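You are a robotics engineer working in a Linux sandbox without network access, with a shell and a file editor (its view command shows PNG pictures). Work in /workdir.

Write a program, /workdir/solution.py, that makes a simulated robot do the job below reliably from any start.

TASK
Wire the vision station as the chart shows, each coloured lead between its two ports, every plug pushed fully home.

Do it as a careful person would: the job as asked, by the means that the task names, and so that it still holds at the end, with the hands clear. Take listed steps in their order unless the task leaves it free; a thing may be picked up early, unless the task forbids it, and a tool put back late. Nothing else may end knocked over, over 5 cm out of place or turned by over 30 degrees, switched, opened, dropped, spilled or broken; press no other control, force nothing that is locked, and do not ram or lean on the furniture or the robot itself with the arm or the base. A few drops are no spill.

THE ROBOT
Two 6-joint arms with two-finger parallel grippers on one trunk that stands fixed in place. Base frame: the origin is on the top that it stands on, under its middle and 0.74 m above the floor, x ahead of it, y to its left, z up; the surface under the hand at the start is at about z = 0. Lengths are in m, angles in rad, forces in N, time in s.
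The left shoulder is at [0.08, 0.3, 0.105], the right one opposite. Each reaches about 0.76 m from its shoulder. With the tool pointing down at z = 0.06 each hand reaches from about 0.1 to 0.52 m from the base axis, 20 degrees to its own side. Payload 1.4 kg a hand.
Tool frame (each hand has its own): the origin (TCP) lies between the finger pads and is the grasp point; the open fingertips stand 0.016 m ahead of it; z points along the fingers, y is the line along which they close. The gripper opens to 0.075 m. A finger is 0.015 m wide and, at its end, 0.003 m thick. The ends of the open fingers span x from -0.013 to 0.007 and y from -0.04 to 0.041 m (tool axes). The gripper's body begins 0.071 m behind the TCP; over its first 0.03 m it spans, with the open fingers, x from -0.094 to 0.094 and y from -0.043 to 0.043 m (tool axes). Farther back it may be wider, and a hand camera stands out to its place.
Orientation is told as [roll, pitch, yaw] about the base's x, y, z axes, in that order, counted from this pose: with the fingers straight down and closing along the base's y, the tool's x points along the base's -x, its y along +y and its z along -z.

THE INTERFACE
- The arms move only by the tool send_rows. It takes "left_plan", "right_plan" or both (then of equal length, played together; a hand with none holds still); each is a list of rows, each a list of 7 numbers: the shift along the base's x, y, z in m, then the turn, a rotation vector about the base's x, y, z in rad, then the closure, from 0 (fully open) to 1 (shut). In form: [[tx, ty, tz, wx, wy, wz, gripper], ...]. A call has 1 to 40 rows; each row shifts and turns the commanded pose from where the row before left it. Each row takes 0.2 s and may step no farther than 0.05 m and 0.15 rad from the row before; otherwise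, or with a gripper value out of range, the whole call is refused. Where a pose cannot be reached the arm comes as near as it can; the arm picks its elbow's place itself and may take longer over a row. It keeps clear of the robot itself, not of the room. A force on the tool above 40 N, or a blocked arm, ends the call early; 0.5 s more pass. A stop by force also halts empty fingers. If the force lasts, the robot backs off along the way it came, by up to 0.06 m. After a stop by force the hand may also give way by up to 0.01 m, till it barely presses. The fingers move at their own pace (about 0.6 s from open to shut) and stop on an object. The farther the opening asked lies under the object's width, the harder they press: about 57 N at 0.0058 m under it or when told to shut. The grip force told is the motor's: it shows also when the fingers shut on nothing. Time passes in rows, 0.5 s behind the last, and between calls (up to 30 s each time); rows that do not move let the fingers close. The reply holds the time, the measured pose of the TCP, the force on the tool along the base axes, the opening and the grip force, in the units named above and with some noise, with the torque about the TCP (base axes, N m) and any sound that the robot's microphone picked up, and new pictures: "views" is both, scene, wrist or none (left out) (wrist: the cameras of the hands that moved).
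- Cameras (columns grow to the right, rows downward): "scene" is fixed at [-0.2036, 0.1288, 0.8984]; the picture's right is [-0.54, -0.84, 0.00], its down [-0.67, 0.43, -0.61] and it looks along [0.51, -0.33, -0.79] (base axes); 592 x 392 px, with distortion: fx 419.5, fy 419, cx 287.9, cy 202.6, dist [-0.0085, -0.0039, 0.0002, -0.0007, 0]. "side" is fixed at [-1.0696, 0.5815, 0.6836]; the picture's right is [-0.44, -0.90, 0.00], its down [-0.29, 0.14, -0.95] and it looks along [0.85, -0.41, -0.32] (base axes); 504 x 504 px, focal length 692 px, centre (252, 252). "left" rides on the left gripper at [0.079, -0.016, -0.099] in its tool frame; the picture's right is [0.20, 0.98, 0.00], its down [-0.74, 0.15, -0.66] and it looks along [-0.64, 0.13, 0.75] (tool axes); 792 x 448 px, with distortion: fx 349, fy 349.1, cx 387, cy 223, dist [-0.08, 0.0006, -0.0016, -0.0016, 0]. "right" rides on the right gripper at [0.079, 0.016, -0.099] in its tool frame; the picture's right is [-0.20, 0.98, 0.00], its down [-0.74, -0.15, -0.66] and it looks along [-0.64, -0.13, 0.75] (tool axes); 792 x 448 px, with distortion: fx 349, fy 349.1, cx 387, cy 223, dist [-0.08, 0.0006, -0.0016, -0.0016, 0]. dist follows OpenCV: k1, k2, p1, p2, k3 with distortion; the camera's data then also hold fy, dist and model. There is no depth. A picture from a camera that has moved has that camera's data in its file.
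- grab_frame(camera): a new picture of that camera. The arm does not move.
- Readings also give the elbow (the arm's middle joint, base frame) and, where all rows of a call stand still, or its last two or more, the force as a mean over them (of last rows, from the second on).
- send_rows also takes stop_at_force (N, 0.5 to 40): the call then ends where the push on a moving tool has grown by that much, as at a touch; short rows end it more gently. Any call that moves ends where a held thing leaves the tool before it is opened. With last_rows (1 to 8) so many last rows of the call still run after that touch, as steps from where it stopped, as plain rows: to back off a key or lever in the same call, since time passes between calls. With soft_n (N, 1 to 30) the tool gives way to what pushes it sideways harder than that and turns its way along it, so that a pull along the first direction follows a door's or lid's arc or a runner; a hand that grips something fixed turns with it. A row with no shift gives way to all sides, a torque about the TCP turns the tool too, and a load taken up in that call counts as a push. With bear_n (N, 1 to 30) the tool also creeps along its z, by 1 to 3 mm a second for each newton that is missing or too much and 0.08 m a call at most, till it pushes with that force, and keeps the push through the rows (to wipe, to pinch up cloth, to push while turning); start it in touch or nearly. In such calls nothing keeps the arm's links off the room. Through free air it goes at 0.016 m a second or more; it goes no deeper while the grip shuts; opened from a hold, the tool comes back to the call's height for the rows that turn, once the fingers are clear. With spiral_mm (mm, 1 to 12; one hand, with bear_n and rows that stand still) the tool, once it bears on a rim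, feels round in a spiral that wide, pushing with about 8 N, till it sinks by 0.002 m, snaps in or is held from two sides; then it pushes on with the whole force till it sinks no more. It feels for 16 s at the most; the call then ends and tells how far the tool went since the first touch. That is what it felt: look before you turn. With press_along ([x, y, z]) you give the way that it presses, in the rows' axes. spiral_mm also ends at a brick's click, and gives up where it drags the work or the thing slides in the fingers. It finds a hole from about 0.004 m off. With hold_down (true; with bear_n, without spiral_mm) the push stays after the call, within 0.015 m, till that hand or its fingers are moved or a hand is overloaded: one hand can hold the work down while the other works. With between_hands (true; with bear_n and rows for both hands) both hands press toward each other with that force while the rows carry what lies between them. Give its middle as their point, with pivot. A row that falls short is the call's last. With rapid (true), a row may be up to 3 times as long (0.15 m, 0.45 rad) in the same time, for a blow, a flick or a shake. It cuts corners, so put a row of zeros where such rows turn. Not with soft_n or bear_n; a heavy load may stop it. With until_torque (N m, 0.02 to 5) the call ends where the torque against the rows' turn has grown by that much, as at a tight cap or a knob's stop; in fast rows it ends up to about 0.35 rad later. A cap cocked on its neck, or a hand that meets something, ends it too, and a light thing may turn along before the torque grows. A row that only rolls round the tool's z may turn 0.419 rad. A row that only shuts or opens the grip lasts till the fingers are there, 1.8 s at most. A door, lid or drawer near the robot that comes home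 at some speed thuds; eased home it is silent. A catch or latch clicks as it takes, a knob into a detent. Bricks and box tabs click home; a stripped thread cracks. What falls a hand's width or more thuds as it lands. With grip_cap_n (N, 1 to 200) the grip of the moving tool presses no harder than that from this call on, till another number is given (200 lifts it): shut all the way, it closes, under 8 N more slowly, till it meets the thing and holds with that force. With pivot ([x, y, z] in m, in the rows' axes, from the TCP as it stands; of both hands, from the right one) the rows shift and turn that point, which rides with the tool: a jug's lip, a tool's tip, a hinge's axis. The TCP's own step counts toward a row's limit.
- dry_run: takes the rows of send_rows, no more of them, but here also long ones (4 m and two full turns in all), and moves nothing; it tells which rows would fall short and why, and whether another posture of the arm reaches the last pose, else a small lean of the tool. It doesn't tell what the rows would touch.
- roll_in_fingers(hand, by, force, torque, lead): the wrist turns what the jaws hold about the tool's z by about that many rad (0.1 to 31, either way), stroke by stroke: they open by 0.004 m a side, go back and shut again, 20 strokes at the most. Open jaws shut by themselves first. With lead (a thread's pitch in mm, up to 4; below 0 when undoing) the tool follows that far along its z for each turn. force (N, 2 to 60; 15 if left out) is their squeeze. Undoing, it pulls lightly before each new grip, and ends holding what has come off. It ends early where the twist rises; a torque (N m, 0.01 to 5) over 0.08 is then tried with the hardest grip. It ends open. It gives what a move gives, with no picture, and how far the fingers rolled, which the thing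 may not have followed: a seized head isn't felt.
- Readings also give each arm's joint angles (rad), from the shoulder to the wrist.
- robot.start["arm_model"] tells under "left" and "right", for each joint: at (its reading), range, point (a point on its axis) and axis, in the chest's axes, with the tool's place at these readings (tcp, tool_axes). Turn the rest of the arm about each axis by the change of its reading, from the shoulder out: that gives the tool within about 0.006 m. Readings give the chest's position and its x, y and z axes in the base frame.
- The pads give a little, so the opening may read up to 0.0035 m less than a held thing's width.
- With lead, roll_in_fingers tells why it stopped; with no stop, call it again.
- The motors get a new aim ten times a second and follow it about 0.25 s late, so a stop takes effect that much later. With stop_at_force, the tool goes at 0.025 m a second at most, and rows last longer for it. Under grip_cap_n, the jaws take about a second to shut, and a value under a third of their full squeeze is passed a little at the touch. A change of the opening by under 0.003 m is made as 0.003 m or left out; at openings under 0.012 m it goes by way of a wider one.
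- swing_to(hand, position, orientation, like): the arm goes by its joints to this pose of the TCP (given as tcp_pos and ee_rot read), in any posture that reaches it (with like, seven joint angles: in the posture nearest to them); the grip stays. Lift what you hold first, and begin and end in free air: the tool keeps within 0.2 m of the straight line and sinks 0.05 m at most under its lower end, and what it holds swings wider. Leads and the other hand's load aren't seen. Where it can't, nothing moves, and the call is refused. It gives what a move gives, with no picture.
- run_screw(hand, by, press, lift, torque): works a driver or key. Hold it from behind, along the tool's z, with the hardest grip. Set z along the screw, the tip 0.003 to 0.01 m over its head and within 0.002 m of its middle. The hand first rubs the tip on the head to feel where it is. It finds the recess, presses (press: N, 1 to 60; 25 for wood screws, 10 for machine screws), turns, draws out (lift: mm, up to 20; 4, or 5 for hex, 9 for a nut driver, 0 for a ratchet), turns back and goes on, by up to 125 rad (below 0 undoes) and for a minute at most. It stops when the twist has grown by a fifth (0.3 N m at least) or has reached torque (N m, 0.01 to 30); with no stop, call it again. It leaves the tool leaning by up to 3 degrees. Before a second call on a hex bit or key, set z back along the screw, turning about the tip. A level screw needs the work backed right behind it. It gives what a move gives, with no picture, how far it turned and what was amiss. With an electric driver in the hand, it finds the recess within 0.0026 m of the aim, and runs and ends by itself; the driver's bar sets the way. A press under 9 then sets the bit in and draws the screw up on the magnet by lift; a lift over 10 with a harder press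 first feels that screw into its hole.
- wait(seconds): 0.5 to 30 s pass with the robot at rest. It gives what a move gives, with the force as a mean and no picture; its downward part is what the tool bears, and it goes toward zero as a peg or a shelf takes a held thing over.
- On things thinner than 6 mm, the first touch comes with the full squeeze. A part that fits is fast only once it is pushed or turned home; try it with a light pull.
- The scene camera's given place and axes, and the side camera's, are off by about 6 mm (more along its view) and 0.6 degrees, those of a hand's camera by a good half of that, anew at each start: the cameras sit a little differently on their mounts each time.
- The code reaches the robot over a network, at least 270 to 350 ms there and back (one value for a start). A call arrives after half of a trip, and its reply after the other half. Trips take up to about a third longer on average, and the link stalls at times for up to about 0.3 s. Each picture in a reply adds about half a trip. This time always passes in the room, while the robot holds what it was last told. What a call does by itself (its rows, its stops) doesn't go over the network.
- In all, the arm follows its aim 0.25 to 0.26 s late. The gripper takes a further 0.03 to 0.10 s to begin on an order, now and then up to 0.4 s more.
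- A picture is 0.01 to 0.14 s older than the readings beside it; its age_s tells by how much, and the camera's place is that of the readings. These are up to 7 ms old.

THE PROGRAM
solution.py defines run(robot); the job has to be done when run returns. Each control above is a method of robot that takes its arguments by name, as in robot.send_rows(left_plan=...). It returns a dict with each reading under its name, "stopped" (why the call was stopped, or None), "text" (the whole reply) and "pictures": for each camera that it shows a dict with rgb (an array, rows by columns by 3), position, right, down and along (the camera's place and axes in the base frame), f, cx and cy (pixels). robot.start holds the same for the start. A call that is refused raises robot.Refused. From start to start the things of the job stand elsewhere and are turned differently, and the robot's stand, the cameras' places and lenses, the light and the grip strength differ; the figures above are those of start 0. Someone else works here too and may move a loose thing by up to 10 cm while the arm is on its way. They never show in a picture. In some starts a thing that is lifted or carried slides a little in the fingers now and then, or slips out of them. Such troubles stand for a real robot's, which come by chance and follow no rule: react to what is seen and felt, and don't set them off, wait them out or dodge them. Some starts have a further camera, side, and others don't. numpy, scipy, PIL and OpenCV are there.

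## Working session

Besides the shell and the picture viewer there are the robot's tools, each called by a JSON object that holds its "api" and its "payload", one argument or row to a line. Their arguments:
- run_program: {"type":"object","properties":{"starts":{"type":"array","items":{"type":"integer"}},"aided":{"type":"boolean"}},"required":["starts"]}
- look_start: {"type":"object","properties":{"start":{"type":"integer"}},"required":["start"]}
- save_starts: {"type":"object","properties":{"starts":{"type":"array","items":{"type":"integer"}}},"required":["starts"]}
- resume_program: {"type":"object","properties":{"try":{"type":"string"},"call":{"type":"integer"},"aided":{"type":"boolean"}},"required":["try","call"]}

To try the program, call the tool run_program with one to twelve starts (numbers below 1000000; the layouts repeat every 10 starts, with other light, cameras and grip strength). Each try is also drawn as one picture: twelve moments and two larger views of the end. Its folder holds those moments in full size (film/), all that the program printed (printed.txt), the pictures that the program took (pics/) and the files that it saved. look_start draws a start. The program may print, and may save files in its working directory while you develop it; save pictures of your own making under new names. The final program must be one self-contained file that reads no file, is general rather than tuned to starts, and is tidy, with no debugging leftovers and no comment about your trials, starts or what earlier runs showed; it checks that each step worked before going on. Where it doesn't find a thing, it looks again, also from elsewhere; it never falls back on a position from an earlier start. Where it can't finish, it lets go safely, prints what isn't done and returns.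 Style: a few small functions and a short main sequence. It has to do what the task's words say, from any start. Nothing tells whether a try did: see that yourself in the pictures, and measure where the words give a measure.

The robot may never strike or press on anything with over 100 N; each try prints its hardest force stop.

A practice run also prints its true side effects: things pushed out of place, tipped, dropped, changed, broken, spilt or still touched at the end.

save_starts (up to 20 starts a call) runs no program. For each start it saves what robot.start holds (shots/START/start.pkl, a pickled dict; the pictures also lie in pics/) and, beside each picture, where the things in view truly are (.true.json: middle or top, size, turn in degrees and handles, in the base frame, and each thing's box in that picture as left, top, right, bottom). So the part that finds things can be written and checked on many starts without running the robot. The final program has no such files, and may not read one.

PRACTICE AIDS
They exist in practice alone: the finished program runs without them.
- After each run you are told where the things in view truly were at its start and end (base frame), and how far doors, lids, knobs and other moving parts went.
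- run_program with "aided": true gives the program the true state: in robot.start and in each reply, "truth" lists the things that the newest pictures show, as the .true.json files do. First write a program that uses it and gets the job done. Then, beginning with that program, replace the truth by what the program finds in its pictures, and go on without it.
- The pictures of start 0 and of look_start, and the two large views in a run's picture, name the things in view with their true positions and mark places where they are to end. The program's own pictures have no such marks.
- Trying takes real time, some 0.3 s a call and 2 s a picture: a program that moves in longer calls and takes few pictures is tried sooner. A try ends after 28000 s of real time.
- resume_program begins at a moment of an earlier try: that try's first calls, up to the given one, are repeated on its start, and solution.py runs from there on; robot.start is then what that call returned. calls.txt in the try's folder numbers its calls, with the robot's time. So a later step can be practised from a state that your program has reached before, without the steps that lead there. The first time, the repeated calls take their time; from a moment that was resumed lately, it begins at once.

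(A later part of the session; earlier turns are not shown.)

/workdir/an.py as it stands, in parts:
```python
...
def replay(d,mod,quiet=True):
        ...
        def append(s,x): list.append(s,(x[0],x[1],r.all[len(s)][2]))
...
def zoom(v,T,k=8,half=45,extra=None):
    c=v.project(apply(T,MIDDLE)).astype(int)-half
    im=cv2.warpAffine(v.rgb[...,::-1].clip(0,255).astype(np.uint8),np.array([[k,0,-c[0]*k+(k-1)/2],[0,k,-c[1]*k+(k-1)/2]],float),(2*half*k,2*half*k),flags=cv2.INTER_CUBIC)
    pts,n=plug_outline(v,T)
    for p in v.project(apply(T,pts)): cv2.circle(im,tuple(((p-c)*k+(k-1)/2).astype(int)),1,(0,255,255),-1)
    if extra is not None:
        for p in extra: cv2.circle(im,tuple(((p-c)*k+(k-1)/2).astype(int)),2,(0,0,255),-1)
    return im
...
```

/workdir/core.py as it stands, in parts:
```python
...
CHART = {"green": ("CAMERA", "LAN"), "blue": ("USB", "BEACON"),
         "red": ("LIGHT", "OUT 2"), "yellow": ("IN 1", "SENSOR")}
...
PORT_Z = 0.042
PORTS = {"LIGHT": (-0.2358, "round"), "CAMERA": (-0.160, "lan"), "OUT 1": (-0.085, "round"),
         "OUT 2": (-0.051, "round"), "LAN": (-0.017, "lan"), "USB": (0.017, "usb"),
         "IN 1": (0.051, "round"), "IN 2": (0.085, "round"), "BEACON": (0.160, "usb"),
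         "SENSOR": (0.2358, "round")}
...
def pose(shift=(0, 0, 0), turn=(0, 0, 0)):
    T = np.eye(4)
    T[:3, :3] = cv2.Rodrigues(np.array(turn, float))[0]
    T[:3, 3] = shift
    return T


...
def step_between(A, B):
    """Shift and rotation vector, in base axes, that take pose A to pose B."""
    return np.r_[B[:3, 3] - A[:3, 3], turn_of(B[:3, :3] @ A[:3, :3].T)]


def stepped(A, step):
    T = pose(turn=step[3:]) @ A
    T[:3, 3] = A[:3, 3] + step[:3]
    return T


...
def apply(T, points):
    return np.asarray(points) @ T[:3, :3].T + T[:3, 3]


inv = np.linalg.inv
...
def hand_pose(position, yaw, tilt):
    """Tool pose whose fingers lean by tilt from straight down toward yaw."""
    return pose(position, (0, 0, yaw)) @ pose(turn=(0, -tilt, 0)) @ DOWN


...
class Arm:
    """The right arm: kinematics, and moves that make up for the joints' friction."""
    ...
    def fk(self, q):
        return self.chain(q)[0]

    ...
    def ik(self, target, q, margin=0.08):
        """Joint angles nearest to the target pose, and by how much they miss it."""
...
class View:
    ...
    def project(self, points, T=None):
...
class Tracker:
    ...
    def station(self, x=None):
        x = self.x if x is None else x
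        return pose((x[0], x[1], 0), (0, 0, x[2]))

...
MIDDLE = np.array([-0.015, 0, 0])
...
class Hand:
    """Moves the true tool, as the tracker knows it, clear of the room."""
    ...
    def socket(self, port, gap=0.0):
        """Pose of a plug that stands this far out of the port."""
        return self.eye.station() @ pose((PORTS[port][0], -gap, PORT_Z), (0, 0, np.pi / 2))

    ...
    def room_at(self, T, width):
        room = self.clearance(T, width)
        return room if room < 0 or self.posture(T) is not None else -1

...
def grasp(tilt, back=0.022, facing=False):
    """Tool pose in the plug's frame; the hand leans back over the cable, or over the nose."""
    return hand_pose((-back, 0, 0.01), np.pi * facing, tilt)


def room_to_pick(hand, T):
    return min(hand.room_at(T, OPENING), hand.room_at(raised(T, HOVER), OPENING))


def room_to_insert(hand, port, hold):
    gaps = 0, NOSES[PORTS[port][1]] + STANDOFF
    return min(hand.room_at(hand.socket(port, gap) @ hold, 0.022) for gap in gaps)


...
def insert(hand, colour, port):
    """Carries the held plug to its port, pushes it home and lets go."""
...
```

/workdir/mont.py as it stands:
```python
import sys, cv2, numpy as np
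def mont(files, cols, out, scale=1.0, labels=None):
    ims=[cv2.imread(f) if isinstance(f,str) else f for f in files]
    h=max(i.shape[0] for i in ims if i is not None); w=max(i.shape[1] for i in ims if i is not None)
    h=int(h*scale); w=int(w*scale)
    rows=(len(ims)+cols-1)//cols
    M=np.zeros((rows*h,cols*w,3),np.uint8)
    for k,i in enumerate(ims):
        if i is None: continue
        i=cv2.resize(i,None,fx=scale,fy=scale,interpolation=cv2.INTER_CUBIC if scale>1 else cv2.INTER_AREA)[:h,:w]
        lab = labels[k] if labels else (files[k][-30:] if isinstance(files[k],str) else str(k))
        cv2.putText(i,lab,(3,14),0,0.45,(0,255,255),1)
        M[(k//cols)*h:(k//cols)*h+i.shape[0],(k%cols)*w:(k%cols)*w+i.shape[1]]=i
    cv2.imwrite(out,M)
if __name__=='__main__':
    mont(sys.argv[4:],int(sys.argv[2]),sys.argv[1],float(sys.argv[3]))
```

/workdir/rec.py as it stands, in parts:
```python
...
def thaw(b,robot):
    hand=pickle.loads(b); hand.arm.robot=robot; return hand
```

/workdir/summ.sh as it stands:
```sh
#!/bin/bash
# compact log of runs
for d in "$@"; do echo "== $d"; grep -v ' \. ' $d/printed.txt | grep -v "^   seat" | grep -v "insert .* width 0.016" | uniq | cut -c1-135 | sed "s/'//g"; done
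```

View /workdir/tmp/m.png

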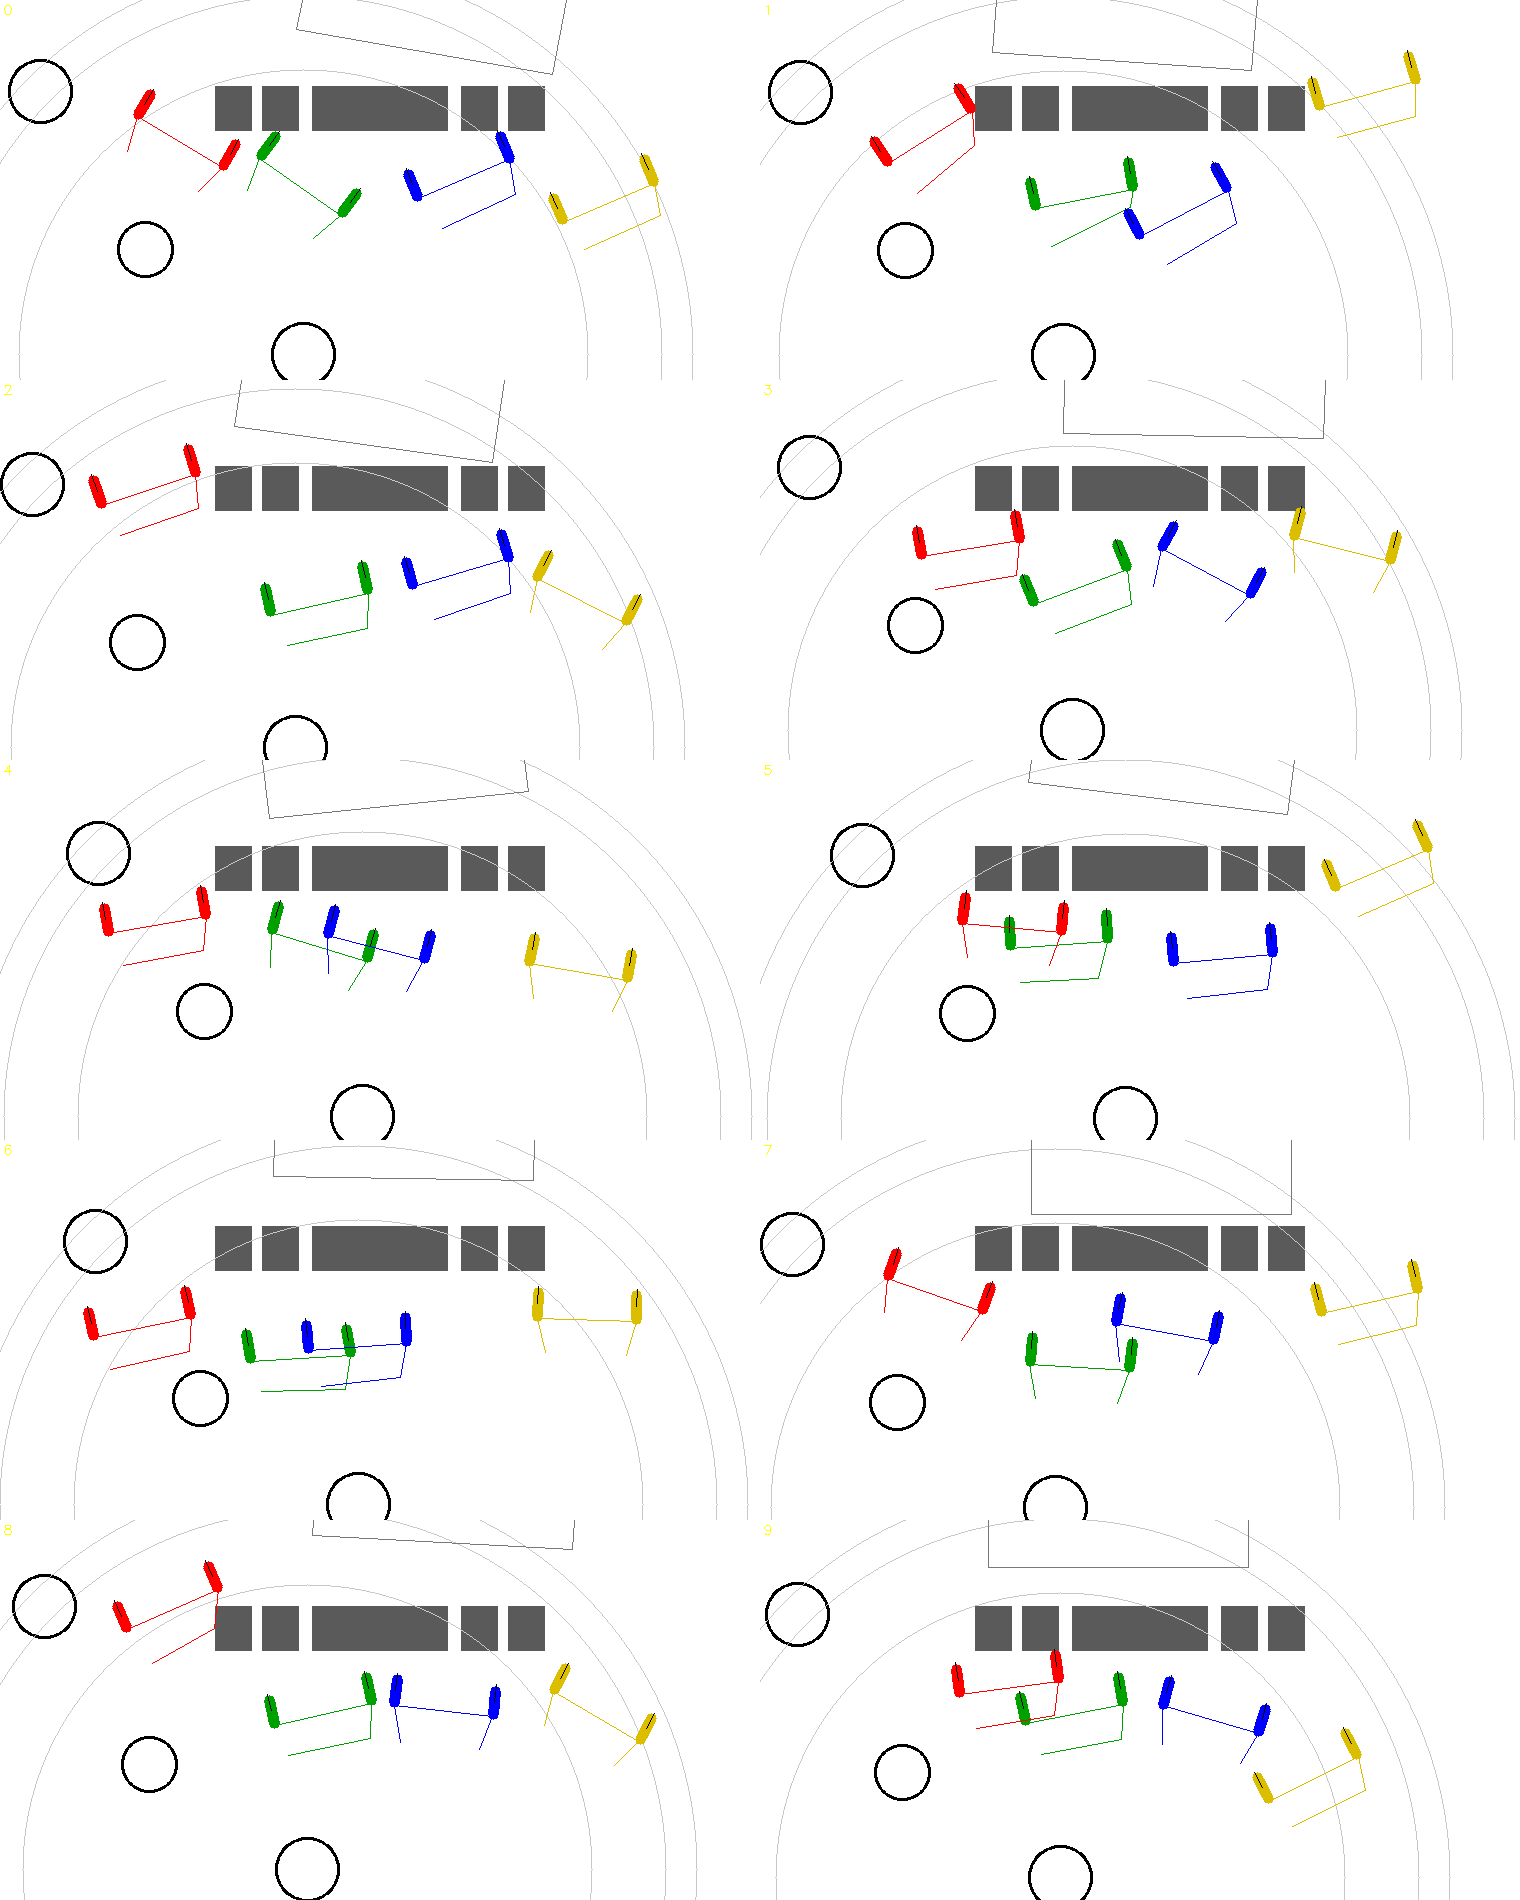

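```bash
cd /workdir && ./summ.sh runs/017_start4 | cut -c1-112 | grep -v "no route (330\|no route (100 -140" | head -110
```

```text
== runs/017_start4
[17] search green [CAMERA, LAN] (-5 -76 6 y-18) (-161 -30 6 y-17) 548
[19]  pick (-5 -76 6 y-18) tilt 0.65
[51]   PUSH LAN True aimed (-10.2 0.2 -1.4) end (1.1 0.0 -0.0) steps 7 light 2 Fmax 17 snap
[56] search green [CAMERA] (-161 -28 6 y-5) 290
[58]  pick (-161 -28 6 y-5) tilt 0.65
[89]   PUSH CAMERA True aimed (-9.2 -0.5 -1.4) end (0.4 0.2 0.2) steps 7 light 2 Fmax 15 snap
[94] search blue [USB, BEACON] (84 -75 6 y-14) (-73 -34 6 y-14) 533
[96]  pick (-73 -34 6 y-14) tilt 0.65
[129]   PUSH USB True aimed (-6.9 0.7 -0.4) end (1.4 0.1 0.1) steps 7 light 2 Fmax 16 snap
[137] search blue [BEACON] (80 -76 6 y-5) 637
[139]  pick (80 -76 6 y-5) tilt 0.7
[171]   PUSH BEACON True aimed (-6.9 -0.7 -0.4) end (-0.8 0.1 0.1) steps 7 light 2 Fmax 18 snap
[176] search red [LIGHT, OUT 2] (-287 -1 6 y10) (-447 -31 6 y10) 444
[176]  > bring_plug
[176]   no route (-443 -52 56 y10)
[176]  > tow
[177]   dry run refuses  row 7, 8, 9, 10, 11, 12, 13, 14, 15, 16 (row 7: the arm would meet the robots body; sho
[177]   no route (-433 -97 55 y21)
[178]   dry run refuses  row 7, 8, 9, 10, 11, 12, 13, 14, 15, 16 (row 7: the arm would meet the robots body; sho
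[178]   no route (-432 -100 55 y23)
[179]   dry run refuses  row 7, 8, 9, 10, 11, 12, 13, 14, 15, 16 (row 7: the arm would meet the robots body; sho
[179]   no route (-432 -101 55 y25)
[180]   dry run refuses  row 7, 8, 9, 10, 11, 12, 13, 14, 15, 16 (row 7: the arm would meet the robots body; sho
[180]   no route (-431 -103 55 y28)
[181]   dry run refuses  row 7, 8, 9, 10, 11, 12, 13, 14, 15, 16 (row 7: the arm would meet the robots body; sho
[181]   no route (-429 -106 55 y31)
[182]   dry run refuses  row 7, 8, 9, 10, 11, 12, 13, 14, 15 (row 7: the arm would meet the robots body; short b
[182]   no route (-429 -107 55 y32)
[183]   dry run refuses  row 7, 8, 9, 10, 11, 12, 13, 14, 15 (row 7: the arm would meet the robots body; short b
[183]   no route (-427 -109 55 y36)
[183]   no route (-423 -114 55 y44)
[183]   no route (-422 -116 55 y46)
[217] search red [LIGHT, OUT 2] (-263 -148 7 y-244) 1040
[218]   dry run refuses  row 33, 34 (row 33: the arm would meet the robots body; short by 0.016 m and 0.052 rad;
[219]   dry run refuses  row 34, 35 (row 34: the arm would meet the robots body; short by 0.016 m and 0.052 rad;
[220]   dry run refuses  row 34, 35 (row 34: the arm would meet the robots body; short by 0.015 m and 0.0 rad; n
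[220]   no route (-240 -136 57 y-244)
[221]   dry run refuses  row 33, 34 (row 33: the arm would meet the robots body; short by 0.015 m and 0.052 rad;
[222]   dry run refuses  row 34, 35 (row 34: the arm would meet the robots body; short by 0.015 m and 0.052 rad;
[223]   dry run refuses  row 34, 35 (row 34: the arm would meet the robots body; short by 0.015 m and 0.0 rad; n
[223]   no route (-240 -136 57 y-244)
[224]   dry run refuses  row 33, 34 (row 33: the arm would meet the robots body; short by 0.015 m and 0.052 rad;
[225]   dry run refuses  row 34, 35 (row 34: the arm would meet the robots body; short by 0.014 m and 0.052 rad;
[226]   dry run refuses  row 34, 35 (row 34: the arm would meet the robots body; short by 0.015 m and 0.0 rad; n
[226]   no route (-240 -136 57 y-244)
[226]  > bring_plug
[226]  > tow
[260] search red [LIGHT, OUT 2] (-160 -193 6 y-234) 674
[263]  pick (-160 -193 6 y-234) tilt 0.6
red lead: the plug is no longer where it was
[264]  > recover
[290] search red [LIGHT, OUT 2] (-160 -193 6 y-234) 660
[292]  pick (-160 -193 6 y-234) tilt 0.45
red lead: the plug has slid in the fingers
[306]  > recover
[306]  > put_down
[326] search red [LIGHT, OUT 2] (-151 -104 6 y61) (-138 -271 6 y86) 669
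[328]  pick (-151 -104 6 y61) tilt 0.4
[365]   PUSH LIGHT True aimed (-8.3 -1.1 0.5) end (-0.4 -0.8 -0.1) steps 8 light 3 Fmax 24 snap
[370] search yellow [IN 1, SENSOR] (254 -80 6 y-10) (416 -107 6 y-10) 382
[372]  pick (254 -80 6 y-10) tilt 0.65
[408]   PUSH IN 1 True aimed (-7.5 0.5 -0.2) end (1.3 0.1 0.0) steps 8 light 3 Fmax 20 snap
[413] search yellow [SENSOR] (245 -101 7 y-38) 37
[415]  pick (245 -101 7 y-38) tilt 0.65
[449]   PUSH SENSOR False aimed (-7.5 0.0 -0.0) end (3.0 0.2 -0.3) steps 6 light 2 Fmax 10 snap
yellow lead: stopped in row 2 (right hand): the arm was blocked; the commanded pose is now the measured one
[476]  > recover
[476]  > put_down
[484] search yellow [SENSOR] (210 -63 8 y-13) 35
[486]  pick (210 -63 8 y-13) tilt 0.65
[518]   PUSH SENSOR True aimed (-6.6 -1.8 0.3) end (2.7 0.1 -0.3) steps 6 light 2 Fmax 18 snap
[541] search red [OUT 2] (-152 -309 6 y-194) 726
[541]  > bring_plug
[543]  pick (-152 -309 6 y-194) tilt 0.2
red lead: a pose was out of reach
[551]  > recover
[574] search red [OUT 2] (-152 -310 6 y-194) 789
[574]  > bring_plug
[575]   dry run refuses  row 16 (row 16: the arm would meet the robots body; short by 0.017 m and 0.052 rad; no 
[576]   dry run refuses  row 16 (row 16: the arm would meet the robots body; short by 0.017 m and 0.052 rad; no 
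[577]   dry run refuses  row 17 (row 17: the arm would meet the robots body; short by 0.016 m and 0.0 rad; no cl
[577]   no route (-147 -288 56 y-194)
[578]   dry run refuses  row 20 (row 20: the arm would meet the robots body; short by 0.004 m and 0.0 rad; no cl
[579]   dry run refuses  row 21 (row 21: the arm would meet the robots body; short by 0.004 m and 0.0 rad; no cl
[580]   dry run refuses  row 21 (row 21: the arm would meet the robots body; short by 0.004 m and 0.0 rad; no cl
[580]   no route (-150 -300 56 y-14)
[581]   dry run refuses  row 23 (row 23: the arm would meet the robots body; short by 0.007 m and 0.017 rad; no 
[582]   dry run refuses  row 23 (row 23: the arm would meet the robots body; short by 0.007 m and 0.017 rad; no 
[583]   dry run refuses  row 24 (row 24: the arm would meet the robots body; short by 0.008 m and 0.0 rad; no cl
[583]   no route (-150 -300 56 y-14)
[584]   dry run refuses  row 18 (row 18: the arm would meet the robots body; short by 0.006 m and 0.017 rad; no 
[585]   dry run refuses  row 19 (row 19: the arm would meet the robots body; short by 0.008 m and 0.017 rad; no 
[586]   dry run refuses  row 19 (row 19: the arm would meet the robots body; short by 0.007 m and 0.0 rad; no cl
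[586]   no route (-150 -300 56 y-14)
[587]   dry run refuses  row 16 (row 16: the arm would meet the robots body; short by 0.005 m and 0.017 rad; no 
[588]   dry run refuses  row 17 (row 17: the arm would meet the robots body; short by 0.005 m and 0.017 rad; no 
[590]  pick (-152 -310 6 y-194) tilt 0.2
[597]  > put_down
[623] search red [OUT 2] (-222 -185 6 y-128) 998
[623]  > bring_plug
[623]  > tow
[636] search red [OUT 2] (-102 -159 6 y-83) 398
[636]  > bring_plug
[638]  pick (-102 -159 6 y-83) tilt 0.3
[646]  > put_down
[654] search red [OUT 2] (-158 -160 6 y-93) 457
[654]  > bring_plug
[656]  pick (-158 -160 6 y-93) tilt 0.3
[663]  > put_down
```

```bash
cd /workdir && sed -n '/^\[29\]/,/^\[60\]  > rec/p' runs/017_start1/printed.txt | cut -c1-112 | tail -11; echo; sed -n '/^\[435\]/,/^\[476\]  > rec/p' runs/017_start4/printed.txt | cut -c1-112; echo; grep -n -B9 "arm was blocked" runs/017_start2/printed.txt | head -10 | cut -c1-112;  grep -n -B9 "arm was blocked" runs/017_start3/printed.txt | head -10| cut -c1-112
```

```text
[41]   . held True (-2.9 0.8 0.9 0.4 0.0 0.3) seen 19
[44]     . cmd (2.0 0.0 0.0) F (-3.9 0.1 -0.3) at (-10.1 0.0 -0.0 -0.4 0.9 0.0)  20 
[46]     . cmd (5.0 0.0 0.0) F (-4.7 0.6 -2.9) at (-9.3 0.1 0.0 -0.5 0.5 0.1)  20 
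[48]     . cmd (8.0 0.0 0.0) F (-7.4 0.2 -3.8) at (-6.5 0.1 -0.1 -0.5 0.3 0.2)  21 
[50]     . cmd (11.0 0.0 0.0) F (-10.9 -0.3 -2.7) at (-5.3 0.1 -0.2 -0.3 -0.2 0.1)  20 
[52]     . cmd (14.0 0.0 0.0) F (-16.6 0.9 -3.8) at (-3.6 -0.1 -0.3 -0.2 -0.6 -0.1)  20 
[54]     . cmd (17.0 0.0 0.0) F (-14.2 0.3 -4.2) at (-1.1 -0.2 -0.1 -0.2 -0.8 -0.1)  18 
[56]     . cmd (20.0 0.0 0.0) F (-23.8 0.3 -2.4) at (-0.0 -0.1 -0.2 -0.4 -0.9 0.2)  18 
[58]     . cmd (23.0 0.0 0.0) F (-27.6 1.7 0.0) at (-0.1 0.1 -0.2 -0.1 -0.6 0.4)  18 
green lead: stopped in row 2 (right hand): the arm was blocked; the commanded pose is now the measured one
[60]  > recover


22-[77]   . held True (-0.3 0.9 0.9 -0.1 -1.4 1.1) seen 23
23-[80]     . cmd (2.0 0.0 0.0) F (-1.6 0.2 -2.5) at (-9.6 -0.3 0.3 -0.1 0.3 0.0)  22 
24-[82]     . cmd (5.0 0.0 0.0) F (-3.0 0.0 -1.3) at (-8.8 -0.2 0.2 -0.3 0.2 -0.3)  21 
25-[84]     . cmd (8.0 0.0 0.0) F (-6.2 0.8 -3.6) at (-5.3 -0.3 0.1 0.2 0.0 -0.5)  21 
26-[86]     . cmd (11.0 0.0 0.0) F (-9.8 0.6 -1.1) at (-3.9 -0.3 0.0 0.5 -0.3 -0.5)  21 
27-[88]     . cmd (14.0 0.0 0.0) F (-15.7 -0.3 -1.5) at (-3.0 -0.4 -0.2 0.1 -0.5 -0.3)  21 
28-[90]     . cmd (17.0 0.0 0.0) F (-17.7 -0.4 -2.6) at (0.2 0.0 -0.0 0.4 -0.5 0.1)  20 
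29-[92]     . cmd (20.0 0.0 0.0) F (-22.4 0.5 -1.1) at (1.5 -0.1 -0.2 0.3 -0.9 0.1)  20 
30-[94]     . cmd (23.0 0.0 0.0) F (-25.6 -0.2 -4.0) at (1.4 0.0 -0.2 0.0 -0.7 0.4)  20 
31:green lead: stopped in row 2 (right hand): the arm was blocked; the commanded pose is now the measured one
23-[80]   . held True (-0.7 0.7 1.3 0.5 -4.6 0.4) seen 23
24-[82]   . held True (-1.0 0.8 1.3 0.3 -4.4 0.4) seen 23
25-[85]     . cmd (2.0 0.0 0.0) F (-1.7 -0.3 -0.2) at (-9.7 0.4 0.2 -0.2 0.9 -0.1)  22 
26-[87]     . cmd (5.0 0.0 0.0) F (-3.2 -0.2 -1.9) at (-8.4 0.2 0.4 -0.1 0.1 -0.2)  22 
27-[89]     . cmd (8.0 0.0 0.0) F (-8.6 -0.2 -2.8) at (-5.3 0.3 0.2 -0.0 -0.1 -0.3)  22 
28-[91]     . cmd (11.0 0.0 0.0) F (-12.1 0.1 -1.7) at (-4.0 0.4 0.2 -0.0 -0.5 -0.1)  21 
29-[93]     . cmd (14.0 0.0 0.0) F (-13.9 -0.6 -4.5) at (-0.1 0.2 0.0 0.1 -0.8 -0.6)  20 
30-[95]     . cmd (17.0 0.0 0.0) F (-19.7 -0.9 0.4) at (1.0 0.1 -0.0 0.1 -0.7 -0.8)  20 
31-[97]     . cmd (20.0 0.0 0.0) F (-23.3 -0.9 0.0) at (0.9 0.2 0.0 0.2 -0.5 -0.7)  20 
32:green lead: stopped in row 2 (right hand): the arm was blocked; the commanded pose is now the measured one
```

```bash
cd /workdir && cat > tmp/a15.py <<'EOF'
import sys; sys.path.insert(0,'/workdir')
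import pickle, numpy as np, rec, core
from core import *
for d in sys.argv[1:]:
    L=pickle.load(open(d+'/rec.pkl','rb'))
    class R: start=L['start']
    arm=Arm(R); cmd=arm.fk(arm.q); qc=arm.q; prev=None
    for k,(n,kw,r) in enumerate(L['log']):
        if n=='send_rows':
            for row in kw['right_plan']:
                cmd=stepped(cmd,np.array(row[:6])); qc=arm.ik(cmd,qc,-0.1)[0]
            roll,pitch,yaw=r['right_ee_rot']; T=hand_pose(r['right_tcp_pos'],yaw,-pitch)@pose(turn=(-roll,0,0))
            F=np.linalg.norm(r['right_wrist_force'])
            if r['stopped']:
                if prev is not None and len(kw['right_plan'])<=3:
                    e=step_between(prev,cmd); print(d[-10:],k+1,'STOP off %.0f mm %.2f rad'%(np.linalg.norm(e[:3])*1e3,np.linalg.norm(e[3:])),'dq',(qc-arm.ik(prev,qc,-.1)[0]).round(2),'moved after',(step_between(prev,T)[:3]*1e3).round(0),'F %.0f'%F,len(kw['right_plan']))
                cmd=T; qc=arm.ik(T,qc,-.1)[0]
            elif 'out of reach' in r['text']: cmd=T; qc=arm.ik(T,qc,-.1)[0]
            else:
                e=step_between(T,cmd)
                if F>21.5: print(d[-10:],k+1,'ok   off %.0f mm %.2f rad'%(np.linalg.norm(e[:3])*1e3,np.linalg.norm(e[3:])),'dq',(qc-arm.ik(T,qc,-.1)[0]).round(2),'F %.0f'%F,r.get('heard',''))
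            prev=T
EOF
python3 tmp/a15.py runs/014_start0 runs/015_start0 runs/017_start1 runs/017_start2 runs/017_start3 runs/017_start4 | head -40; python3 - <<'EOF'
import pickle
L=pickle.load(open('/workdir/runs/017_start1/rec.pkl','rb'))['log']
print(L[58][2]['text'][:900]); print(L[59][2]['text'][:500])
EOF
```

```text
014_start0 89 ok   off 125 mm 0.45 rad dq [ 0.02 -0.01 -0.08 -0.34 -0.08  0.  ] F 23 snap
014_start0 173 ok   off 122 mm 0.49 rad dq [ 0.07 -0.01 -0.06 -0.33 -0.22 -0.01] F 23 
014_start0 175 ok   off 138 mm 0.55 rad dq [ 0.08 -0.01 -0.07 -0.37 -0.24 -0.01] F 26 
014_start0 177 ok   off 157 mm 0.61 rad dq [ 0.1  -0.01 -0.1  -0.4  -0.25 -0.02] F 39 snap
017_start1 55 ok   off 148 mm 0.53 rad dq [ 0.03 -0.   -0.1  -0.4  -0.09 -0.  ] F 24 
017_start1 57 ok   off 170 mm 0.61 rad dq [ 0.03 -0.01 -0.12 -0.47 -0.11  0.  ] F 28 
017_start1 59 STOP off 192 mm 0.69 rad dq [ 0.04 -0.01 -0.12 -0.54 -0.12  0.01] moved after [-4. -3. -3.] F 4 2
017_start1 156 ok   off 35 mm 0.05 rad dq [ 0.02  0.09  0.04 -0.08  0.01  0.01] F 31 
017_start1 157 ok   off 35 mm 0.08 rad dq [ 0.01  0.09  0.04 -0.08  0.07 -0.  ] F 26 
017_start1 158 ok   off 35 mm 0.05 rad dq [ 0.02  0.09  0.04 -0.08  0.01  0.01] F 27 
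017_start1 210 ok   off 40 mm 0.09 rad dq [ 0.02  0.09  0.03 -0.03 -0.02  0.01] F 23 
017_start1 299 ok   off 142 mm 0.53 rad dq [ 0.03  0.   -0.09 -0.42 -0.12 -0.  ] F 22 snap
017_start2 91 ok   off 152 mm 0.54 rad dq [-0.01 -0.01 -0.09 -0.43  0.03 -0.01] F 22 
017_start2 93 ok   off 176 mm 0.62 rad dq [-0.01 -0.01 -0.12 -0.5   0.03 -0.01] F 26 
017_start2 95 STOP off 199 mm 0.71 rad dq [-0.01 -0.01 -0.13 -0.57  0.03 -0.  ] moved after [-3. -4. -3.] F 7 2
017_start2 121 ok   off 26 mm 0.10 rad dq [ 0.01  0.06  0.03 -0.09 -0.1   0.01] F 25 
017_start2 122 ok   off 36 mm 0.16 rad dq [ 0.02  0.05  0.03 -0.08 -0.14  0.01] F 23 
017_start2 123 ok   off 41 mm 0.16 rad dq [ 0.03 -0.06 -0.03  0.02 -0.13  0.01] F 24 
017_start2 173 ok   off 55 mm 0.22 rad dq [ 0.03  0.08  0.03 -0.05 -0.2   0.06] F 34 
017_start2 174 ok   off 45 mm 0.17 rad dq [ 0.03  0.05  0.03 -0.   -0.14  0.04] F 23 
017_start2 175 ok   off 57 mm 0.24 rad dq [ 0.04  0.06  0.02 -0.01 -0.21  0.07] F 30 
017_start2 255 ok   off 104 mm 0.40 rad dq [ 0.06 -0.02 -0.06 -0.27 -0.15 -0.02] F 24 
017_start2 257 ok   off 122 mm 0.47 rad dq [ 0.07 -0.01 -0.08 -0.31 -0.17 -0.02] F 26 
017_start2 259 ok   off 140 mm 0.55 rad dq [ 0.08 -0.02 -0.08 -0.36 -0.2  -0.03] F 31 snap
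017_start2 424 ok   off 136 mm 0.51 rad dq [ 0.04 -0.02 -0.09 -0.36 -0.12 -0.02] F 22 snap
017_start3 96 ok   off 162 mm 0.57 rad dq [-0.01 -0.   -0.11 -0.46  0.04  0.  ] F 23 
017_start3 98 STOP off 186 mm 0.67 rad dq [-0.02 -0.01 -0.12 -0.54  0.05  0.01] moved after [-9.  1. -4.] F 4 2
017_start3 126 ok   off 32 mm 0.16 rad dq [ 0.01  0.04  0.04 -0.17 -0.12  0.  ] F 24 
017_start3 153 ok   off 23 mm 0.08 rad dq [ 0.02  0.04  0.01 -0.08 -0.06  0.01] F 23 
017_start3 221 ok   off 140 mm 0.50 rad dq [ 0.02 -0.03 -0.09 -0.37 -0.09 -0.01] F 22 snap
017_start3 308 ok   off 143 mm 0.49 rad dq [ 0.01 -0.03 -0.1  -0.36 -0.02 -0.  ] F 24 snap
017_start3 441 ok   off 110 mm 0.41 rad dq [ 0.08 -0.02 -0.05 -0.26 -0.18 -0.  ] F 22 snap
017_start3 470 ok   off 34 mm 0.09 rad dq [ 0.01  0.06  0.05 -0.09 -0.07  0.01] F 29 
017_start3 471 ok   off 38 mm 0.13 rad dq [ 0.03  0.06  0.03 -0.06 -0.11  0.01] F 25 
017_start3 527 ok   off 20 mm 0.07 rad dq [ 0.03  0.03  0.02 -0.08 -0.04  0.01] F 22 
017_start3 555 ok   off 57 mm 0.16 rad dq [ 0.05  0.08  0.11 -0.23 -0.11 -0.04] F 36 
017_start3 556 ok   off 60 mm 0.16 rad dq [ 0.06  0.08  0.1  -0.16 -0.12 -0.03] F 33 
017_start3 557 ok   off 57 mm 0.16 rad dq [ 0.05  0.09  0.1  -0.22 -0.12 -0.04] F 38 
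017_start3 581 ok   off 27 mm 0.10 rad dq [ 0.04  0.04  0.03 -0.11 -0.06 -0.  ] F 30 
017_start4 362 ok   off 129 mm 0.49 rad dq [-0.05 -0.   -0.07 -0.38  0.16 -0.01] F 24 snap
clock: 73.5
left_tcp_pos: [0.398, 0.2941, 0.114]
left_ee_rot: [-0.012, 0.007, 0.002]
left_wrist_force: [0.1, -0.1, -0.1]
left_torque: [-0.02, 0.0, 0.0]
left_width: 0.075
left_finger_force: 0.0
left_joint angles: [0.01, 0.436, 0.0, 1.335, 1.375, 1.559, 0.012]
left_elbow: [0.192, 0.2991, 0.3439]
right_tcp_pos: [0.3806, -0.1271, 0.0565]
right_ee_rot: [0.012, -0.707, 0.756]
right_wrist_force: [0.7, 1.7, -3.6]
right_torque: [-0.18, 0.16, -0.01]
right_width: 0.0159
right_finger_force: 55.2
right_joint angles: [0.422, -0.017, 0.0, 2.234, 0.25, 1.346, -0.257]
right_elbow: [0.0739, -0.2941, 0.3691]
right joints allow a turn about the tool's z of: [2.443, -1.745]
chest position: [0.0, -0.0001, 0.1049]
chest axes: [[1.0, 0.0002, -0.0001], [-0.0002, 1.0, 0.0], [0.0001, 0.0, 1.0]]
stops so far: 1
stopped in row 2 (right hand): the arm was blocked; the commanded pose is now the measured one
clock: 75.9
left_tcp_pos: [0.398, 0.294, 0.114]
left_ee_rot: [-0.012, 0.007, 0.002]
left_wrist_force: [-0.2, 0.2, -0.8]
left_mean force: [0.01, 0.09, 0.1]
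left_torque: [-0.01, -0.03, 0.02]
left_width: 0.075
left_finger_force: 0.1
left_joint angles: [0.01, 0.436, 0.0, 1.335, 1.375, 1.559, 0.012]
left_elbow: [0.192, 0.2991, 0.3439]
right_tcp_pos: [0.3808, -0.1269, 0.0566]
right_ee_rot: [0.014, -0.709, 0.754]
right_wrist_force: [0.1, -0.6, -2.6]
right_mean force: [0.21, -0.07, -2.42]
right_torque: 
```

```bash
cd /workdir && cat > tmp/a16.py <<'EOF'
import sys; sys.path.insert(0,'/workdir')
from an import *
M=[]
old=core.Arm.follow
def f(s,path,free=True):
    old(s,path,free); M.append((len(s.robot.log),free,s.width,1e3*np.linalg.norm(step_between(s.fk(s.q),s.fk(path[-1]))[:3]),1e3*(s.fk(s.q)-s.fk(path[-1]))[2,3]))
core.Arm.follow=f
for d in sys.argv[1:]:
    M.clear(); replay(d,'core'); A=np.array(M)
    fr=A[A[:,1]==1]; print(d,'free pct',np.percentile(fr[:,3],[50,75,90]).round(1),' big:',[(int(a[0]),round(a[3])) for a in fr if a[3]>9])
    fr=A[(A[:,1]==0)&(A[:,2]>0.025)]; print('   down z',[(int(a[0]),round(a[4])) for a in fr])
EOF
(python3 tmp/a16.py runs/017_start1 runs/017_start2 > tmp/o1.txt 2>&1 &  python3 tmp/a16.py runs/017_start3 runs/017_start4 > tmp/o2.txt 2>&1; wait); cat tmp/o1.txt tmp/o2.txt | cut -c1-700
```

```text
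runs/017_start1 free pct [ 3.1 10.6 29.3]  big: [(360, 37), (363, 31), (364, 29), (366, 31), (368, 30), (375, 25), (377, 26), (379, 26), (386, 24), (388, 26), (390, 26), (398, 45), (401, 45), (403, 37), (406, 30), (409, 29), (411, 23), (412, 18), (413, 17), (414, 16), (437, 11), (473, 9), (571, 18), (574, 54), (577, 19), (580, 41), (581, 40), (583, 41), (585, 42), (592, 40), (594, 42), (596, 42), (603, 38), (605, 15), (607, 15), (615, 46), (618, 34), (620, 34), (623, 22), (626, 23), (629, 20), (632, 17), (635, 13), (637, 13), (702, 42), (703, 43), (705, 9), (771, 22), (777, 19), (778, 17), (780, 18), (782, 18), (789, 16), (791, 16), (793, 15), (800, 13), (802, 14), (804, 11), (846, 37), (848
   down z [(27, 0), (91, 1), (156, 30), (183, 29), (210, 33), (222, -1), (271, 0), (328, 8), (355, 0), (416, 18), (432, 0), (497, 4), (513, 1), (569, 1), (657, 5), (698, 4), (715, 1), (766, 3)]
runs/017_start2 free pct [2.8 4.5 7.4]  big: [(120, 11), (123, 30), (148, 30), (166, 9), (172, 36), (178, 13), (223, 11), (280, 11), (302, 9), (339, 10), (389, 11), (431, 10)]
   down z [(23, 0), (65, 1), (121, 14), (173, 29), (190, 1), (231, 1), (276, 10), (297, 0), (334, 2), (354, 0), (396, 1), (440, 0), (482, 0)]
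runs/017_start3 free pct [2.8 4.3 5.9]  big: [(126, 30), (153, 24), (180, 24), (469, 13), (472, 28), (477, 10), (479, 10), (488, 9), (500, 12), (527, 19), (554, 35), (581, 29)]
   down z [(25, 1), (68, 0), (195, 2), (238, 0), (278, 0), (322, 1), (360, 1), (408, 1), (470, 29), (555, 40)]
runs/017_start4 free pct [1.8 2.8 5. ]  big: [(450, 18), (452, 13), (478, 11), (522, 10), (543, 16), (545, 16), (546, 12), (547, 12), (630, 40), (631, 42), (635, 10)]
   down z [(24, 0), (62, 1), (100, 0), (144, 0), (186, 8), (229, 6), (296, 2), (334, 2), (377, 0), (419, 1), (490, 1), (594, 1), (626, 5), (643, 2), (660, 3)]
```

```bash
cd /workdir && cat > tmp/a17.py <<'EOF'
import sys; sys.path.insert(0,'/workdir')
from an import *
import pickle
S=pickle.load(open('runs/017_start4/snaps.pkl','rb')); h=rec.thaw(S[min(S)],None)
print(h.eye.x[:3])
for roll in (0,0.2,0.35,0.5,-0.35):
    out=[]
    for tilt in (0.4,0.5,0.6,0.7):
        for back in (0.022,0.026):
            out.append(min(h.room_at(h.socket('LIGHT',g)@pose(turn=(roll,0,0))@grasp(tilt,back),0.022) for g in (0,0.017))*1e3)
    print(roll,np.round(out))
EOF
python3 tmp/a17.py
```

```text
[ 0.3356 -0.0638 -0.7897]
0 [ -1.   3.  -4.  -7. -12. -15. -14. -17.]
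0.2 [ -2.   2.   2.   2.  -4.  -7.  -8. -11.]
0.35 [-2.  1.  2.  5.  2. -0. -4. -6.]
0.5 [-7. -7. -3. -1.  6.  6.  1. -1.]
-0.35 [ -7.  -9. -17. -20. -21. -24. -21. -25.]
```

```bash
cd /workdir && grep -h "seat " runs/017_start2/printed.txt runs/017_start3/printed.txt runs/015_start0/printed.txt | grep "SENSOR\|BEACON" ; cat > tmp/a18.py <<'EOF'
import sys; sys.path.insert(0,'/workdir')
from an import *
ims=[]
for d in ('runs/017_start3','runs/017_start2'):
    V=replay(d,'core')
    import pickle; pickle.dump(V[-22:],open('tmp/insp_%s.pkl'%d[-1],'wb'))
    for v in V[-2:]:
        T=v.station@pose((PORTS['SENSOR'][0],0,PORT_Z),(0,0,np.pi/2))
        z=zoom(v,T,4,55)[::-1,::-1]; ims.append(np.ascontiguousarray(z))
        c=v.project(apply(T,MIDDLE)).astype(int)-55
        hsv=cv2.cvtColor(cv2.GaussianBlur(v.rgb,(0,0),0.6),cv2.COLOR_RGB2HSV)[c[1]:c[1]+110,c[0]:c[0]+110]
        hm=np.clip((hsv[...,0]-30)*10,0,255).astype(np.uint8); hm=cv2.applyColorMap(hm,cv2.COLORMAP_JET); hm[hsv[...,1]<0.35]=0
        ims.append(np.ascontiguousarray(cv2.resize(hm,None,fx=4,fy=4)[::-1,::-1]))
mont(ims,4,'tmp/m.png',0.8)
EOF
python3 tmp/a18.py
```

```text
   seat BEACON 0 0.96 [-1.  -0.7  0.1]
   seat BEACON -0.8 1.0 [-1.1 -0.5 -0. ]
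   seat SENSOR -0.8 0.46 [ 0.5 -0.4  0.1]
   seat BEACON 0 1.0 [-1.2 -0.2  0.9]
   seat BEACON -0.8 1.0 [-1.4  0.5  0.8]
   seat SENSOR 0 0.13 [-1.2 -0.  -0.5]
   seat SENSOR -0.8 0.44 [ 0.7 -0.1  0.1]
```

View /workdir/tmp/m.png

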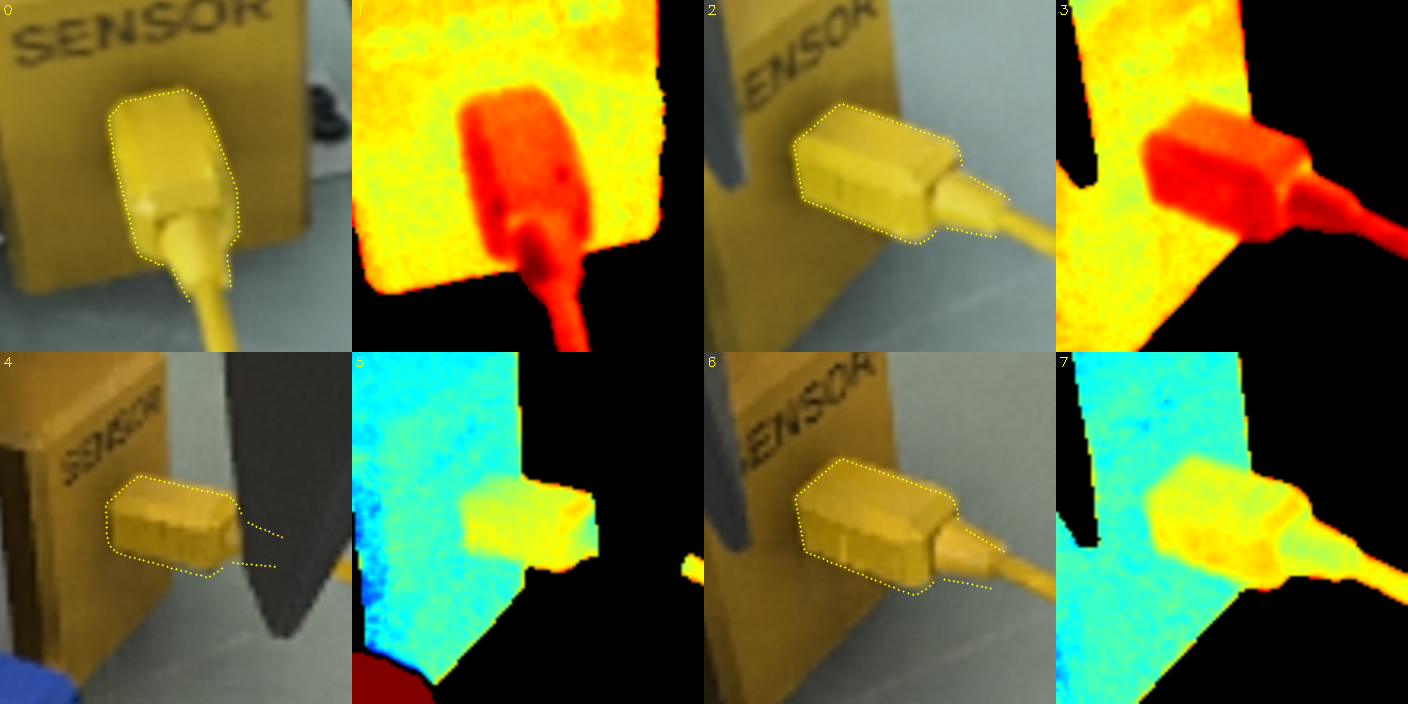

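```bash
cd /workdir
cat > tmp/lay.py <<'EOF'
import sys; sys.path.insert(0,'/workdir')
from an import *
import json,glob,pickle
ST={0:(0.401,-0.133),1:(0.401,-0.132),4:(0.333,-0.066),2:(.4242,-.1276),3:(.3853,-.1269),5:(.3342,-.0578),6:(.3483,-.0594),7:(.4249,-.1274),8:(.3899,-.1339),9:(.4066,-.133)}
def layout(s):
    class R: start=pickle.load(open(f'/workdir/shots/{s}/start.pkl','rb'))
    h=Hand(R); h.eye.x[:3]=ST[s][0]+0.003*(s>1),ST[s][1]+0.002*(s>1),-np.pi/4
    seen={}
    for f in glob.glob(f'/workdir/shots/{s}/pics/*.true.json')+glob.glob(f'/workdir/shots/{s+10}/pics/*.true.json'):
        for t in json.load(open(f))['things']:
            n=t['name'].split()
            if n[-1]=='plug': seen[tuple(np.round(t['centre'],2))]=n[0],pose(t['centre'],(0,0,np.radians(t['yaw']+90)))@pose((0.0165,0,0))
    return h,{c:sorted([T for k,T in seen.values() if k==c],key=lambda T:(inv(h.eye.station())@T)[0,3]) for c in CHART}
def stp(h,T):
    S=inv(h.eye.station())@T; return '(%4.0f %4.0f y%3.0f)'%(*(S[:2,3]*1e3),np.degrees(np.arctan2(S[1,0],S[0,0]))-90)
EOF
cat > tmp/a19.py <<'EOF'
from lay import *
import itertools
core.HOVER=0.055
for s in range(10):
    h,P=layout(s)
    for c in ('red','yellow'):
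        T=P[c][-1 if c=='red' else 0]; port='OUT 2' if c=='red' else 'IN 1'
        out=[]
        for op,offs in ((0.034,(0,)),(0.028,(0,)),(0.032,(-0.3,0.3))):
            core.OPENING=op; best=(-9,)
            for tilt,back,off in itertools.product(np.arange(0.3,0.81,0.1),(0.022,0.026),offs):
                hold=grasp(tilt,back); r=min(room_to_pick(h,T@pose((-back,0,0),(0,0,off))@pose((back,0,0))@hold),room_to_insert(h,port,hold))
                best=max(best,(round(r*1e3),round(tilt,2),off))
            out.append(best)
        print(s,c,stp(h,T),*['%5d t%.1f o%.1f |'%b for b in out])
EOF
cd tmp && python3 a19.py
```

```text
0 red (-233  -22 y-30)     5 t0.6 o0.0 |     5 t0.6 o0.0 |    12 t0.8 o0.3 |Traceback (most recent call last):
  File "/workdir/tmp/a19.py", line 15, in <module>
    print(s,c,stp(h,T),*['%5d t%.1f o%.1f |'%b for b in out])
                         ~~~~~~~~~~~~~~~~~~~^~
TypeError: not enough arguments for format string
```

```bash
cd /workdir/tmp && sed -i 's/best=(-9,)/best=(-9999,0,0)/' a19.py && python3 a19.py
```

```text
0 red (-233  -22 y-30)     5 t0.6 o0.0 |     5 t0.6 o0.0 |    12 t0.8 o0.3 |
0 yellow ( 281 -108 y 23) -1000 t0.8 o0.0 | -1000 t0.8 o0.0 |    12 t0.8 o-0.3 |
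1 red (-292   69 y 32)    -7 t0.6 o0.0 |    -7 t0.6 o0.0 |    -7 t0.6 o0.3 |
1 yellow ( 280   78 y 15)    -8 t0.8 o0.0 |    -8 t0.8 o0.0 |    -3 t0.8 o0.3 |
2 red (-309   96 y 18)    -7 t0.6 o0.0 |    -7 t0.6 o0.0 |    -3 t0.4 o0.3 |
2 yellow ( 271  -75 y-27)    12 t0.8 o0.0 |    12 t0.8 o0.0 |    12 t0.8 o0.3 |
3 red (-200  -10 y  9)    12 t0.8 o0.0 |    12 t0.8 o0.0 |    12 t0.8 o0.3 |
3 yellow ( 258   -5 y-14)    12 t0.8 o0.0 |    12 t0.8 o0.0 |    12 t0.8 o0.3 |
4 red (-286   -0 y 10)    -3 t0.4 o0.0 |    -2 t0.4 o0.0 |     4 t0.5 o0.3 |
4 yellow ( 249  -76 y-10)    12 t0.8 o0.0 |    12 t0.8 o0.0 |    12 t0.8 o0.3 |
5 red (-123  -29 y -5)    12 t0.8 o0.0 |    12 t0.8 o0.0 |    12 t0.8 o0.3 |
5 yellow ( 302   39 y 23)     5 t0.7 o0.0 |     7 t0.8 o0.0 |     6 t0.7 o-0.3 |
6 red (-313  -37 y 12)   -11 t0.3 o0.0 |   -11 t0.3 o0.0 |     0 t0.5 o-0.3 |
6 yellow ( 255  -38 y -2)    12 t0.8 o0.0 |    12 t0.8 o0.0 |    12 t0.8 o0.3 |
7 red (-242  -29 y-20)    12 t0.8 o0.0 |    12 t0.8 o0.0 |    12 t0.8 o0.3 |
7 yellow ( 284  -31 y 13)    12 t0.8 o0.0 |    12 t0.8 o0.0 |    12 t0.8 o-0.3 |
8 red (-276  134 y 23)   -15 t0.8 o0.0 |   -15 t0.8 o0.0 |   -12 t0.7 o-0.3 |
8 yellow ( 299  -32 y-30)    12 t0.8 o0.0 |    12 t0.8 o0.0 |    12 t0.8 o0.3 |
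9 red (-136  -10 y  8)    12 t0.8 o0.0 |    12 t0.8 o0.0 |    12 t0.8 o0.3 |
9 yellow ( 190 -208 y 27)    11 t0.7 o0.0 |    11 t0.7 o0.0 |    12 t0.8 o-0.3 |
```

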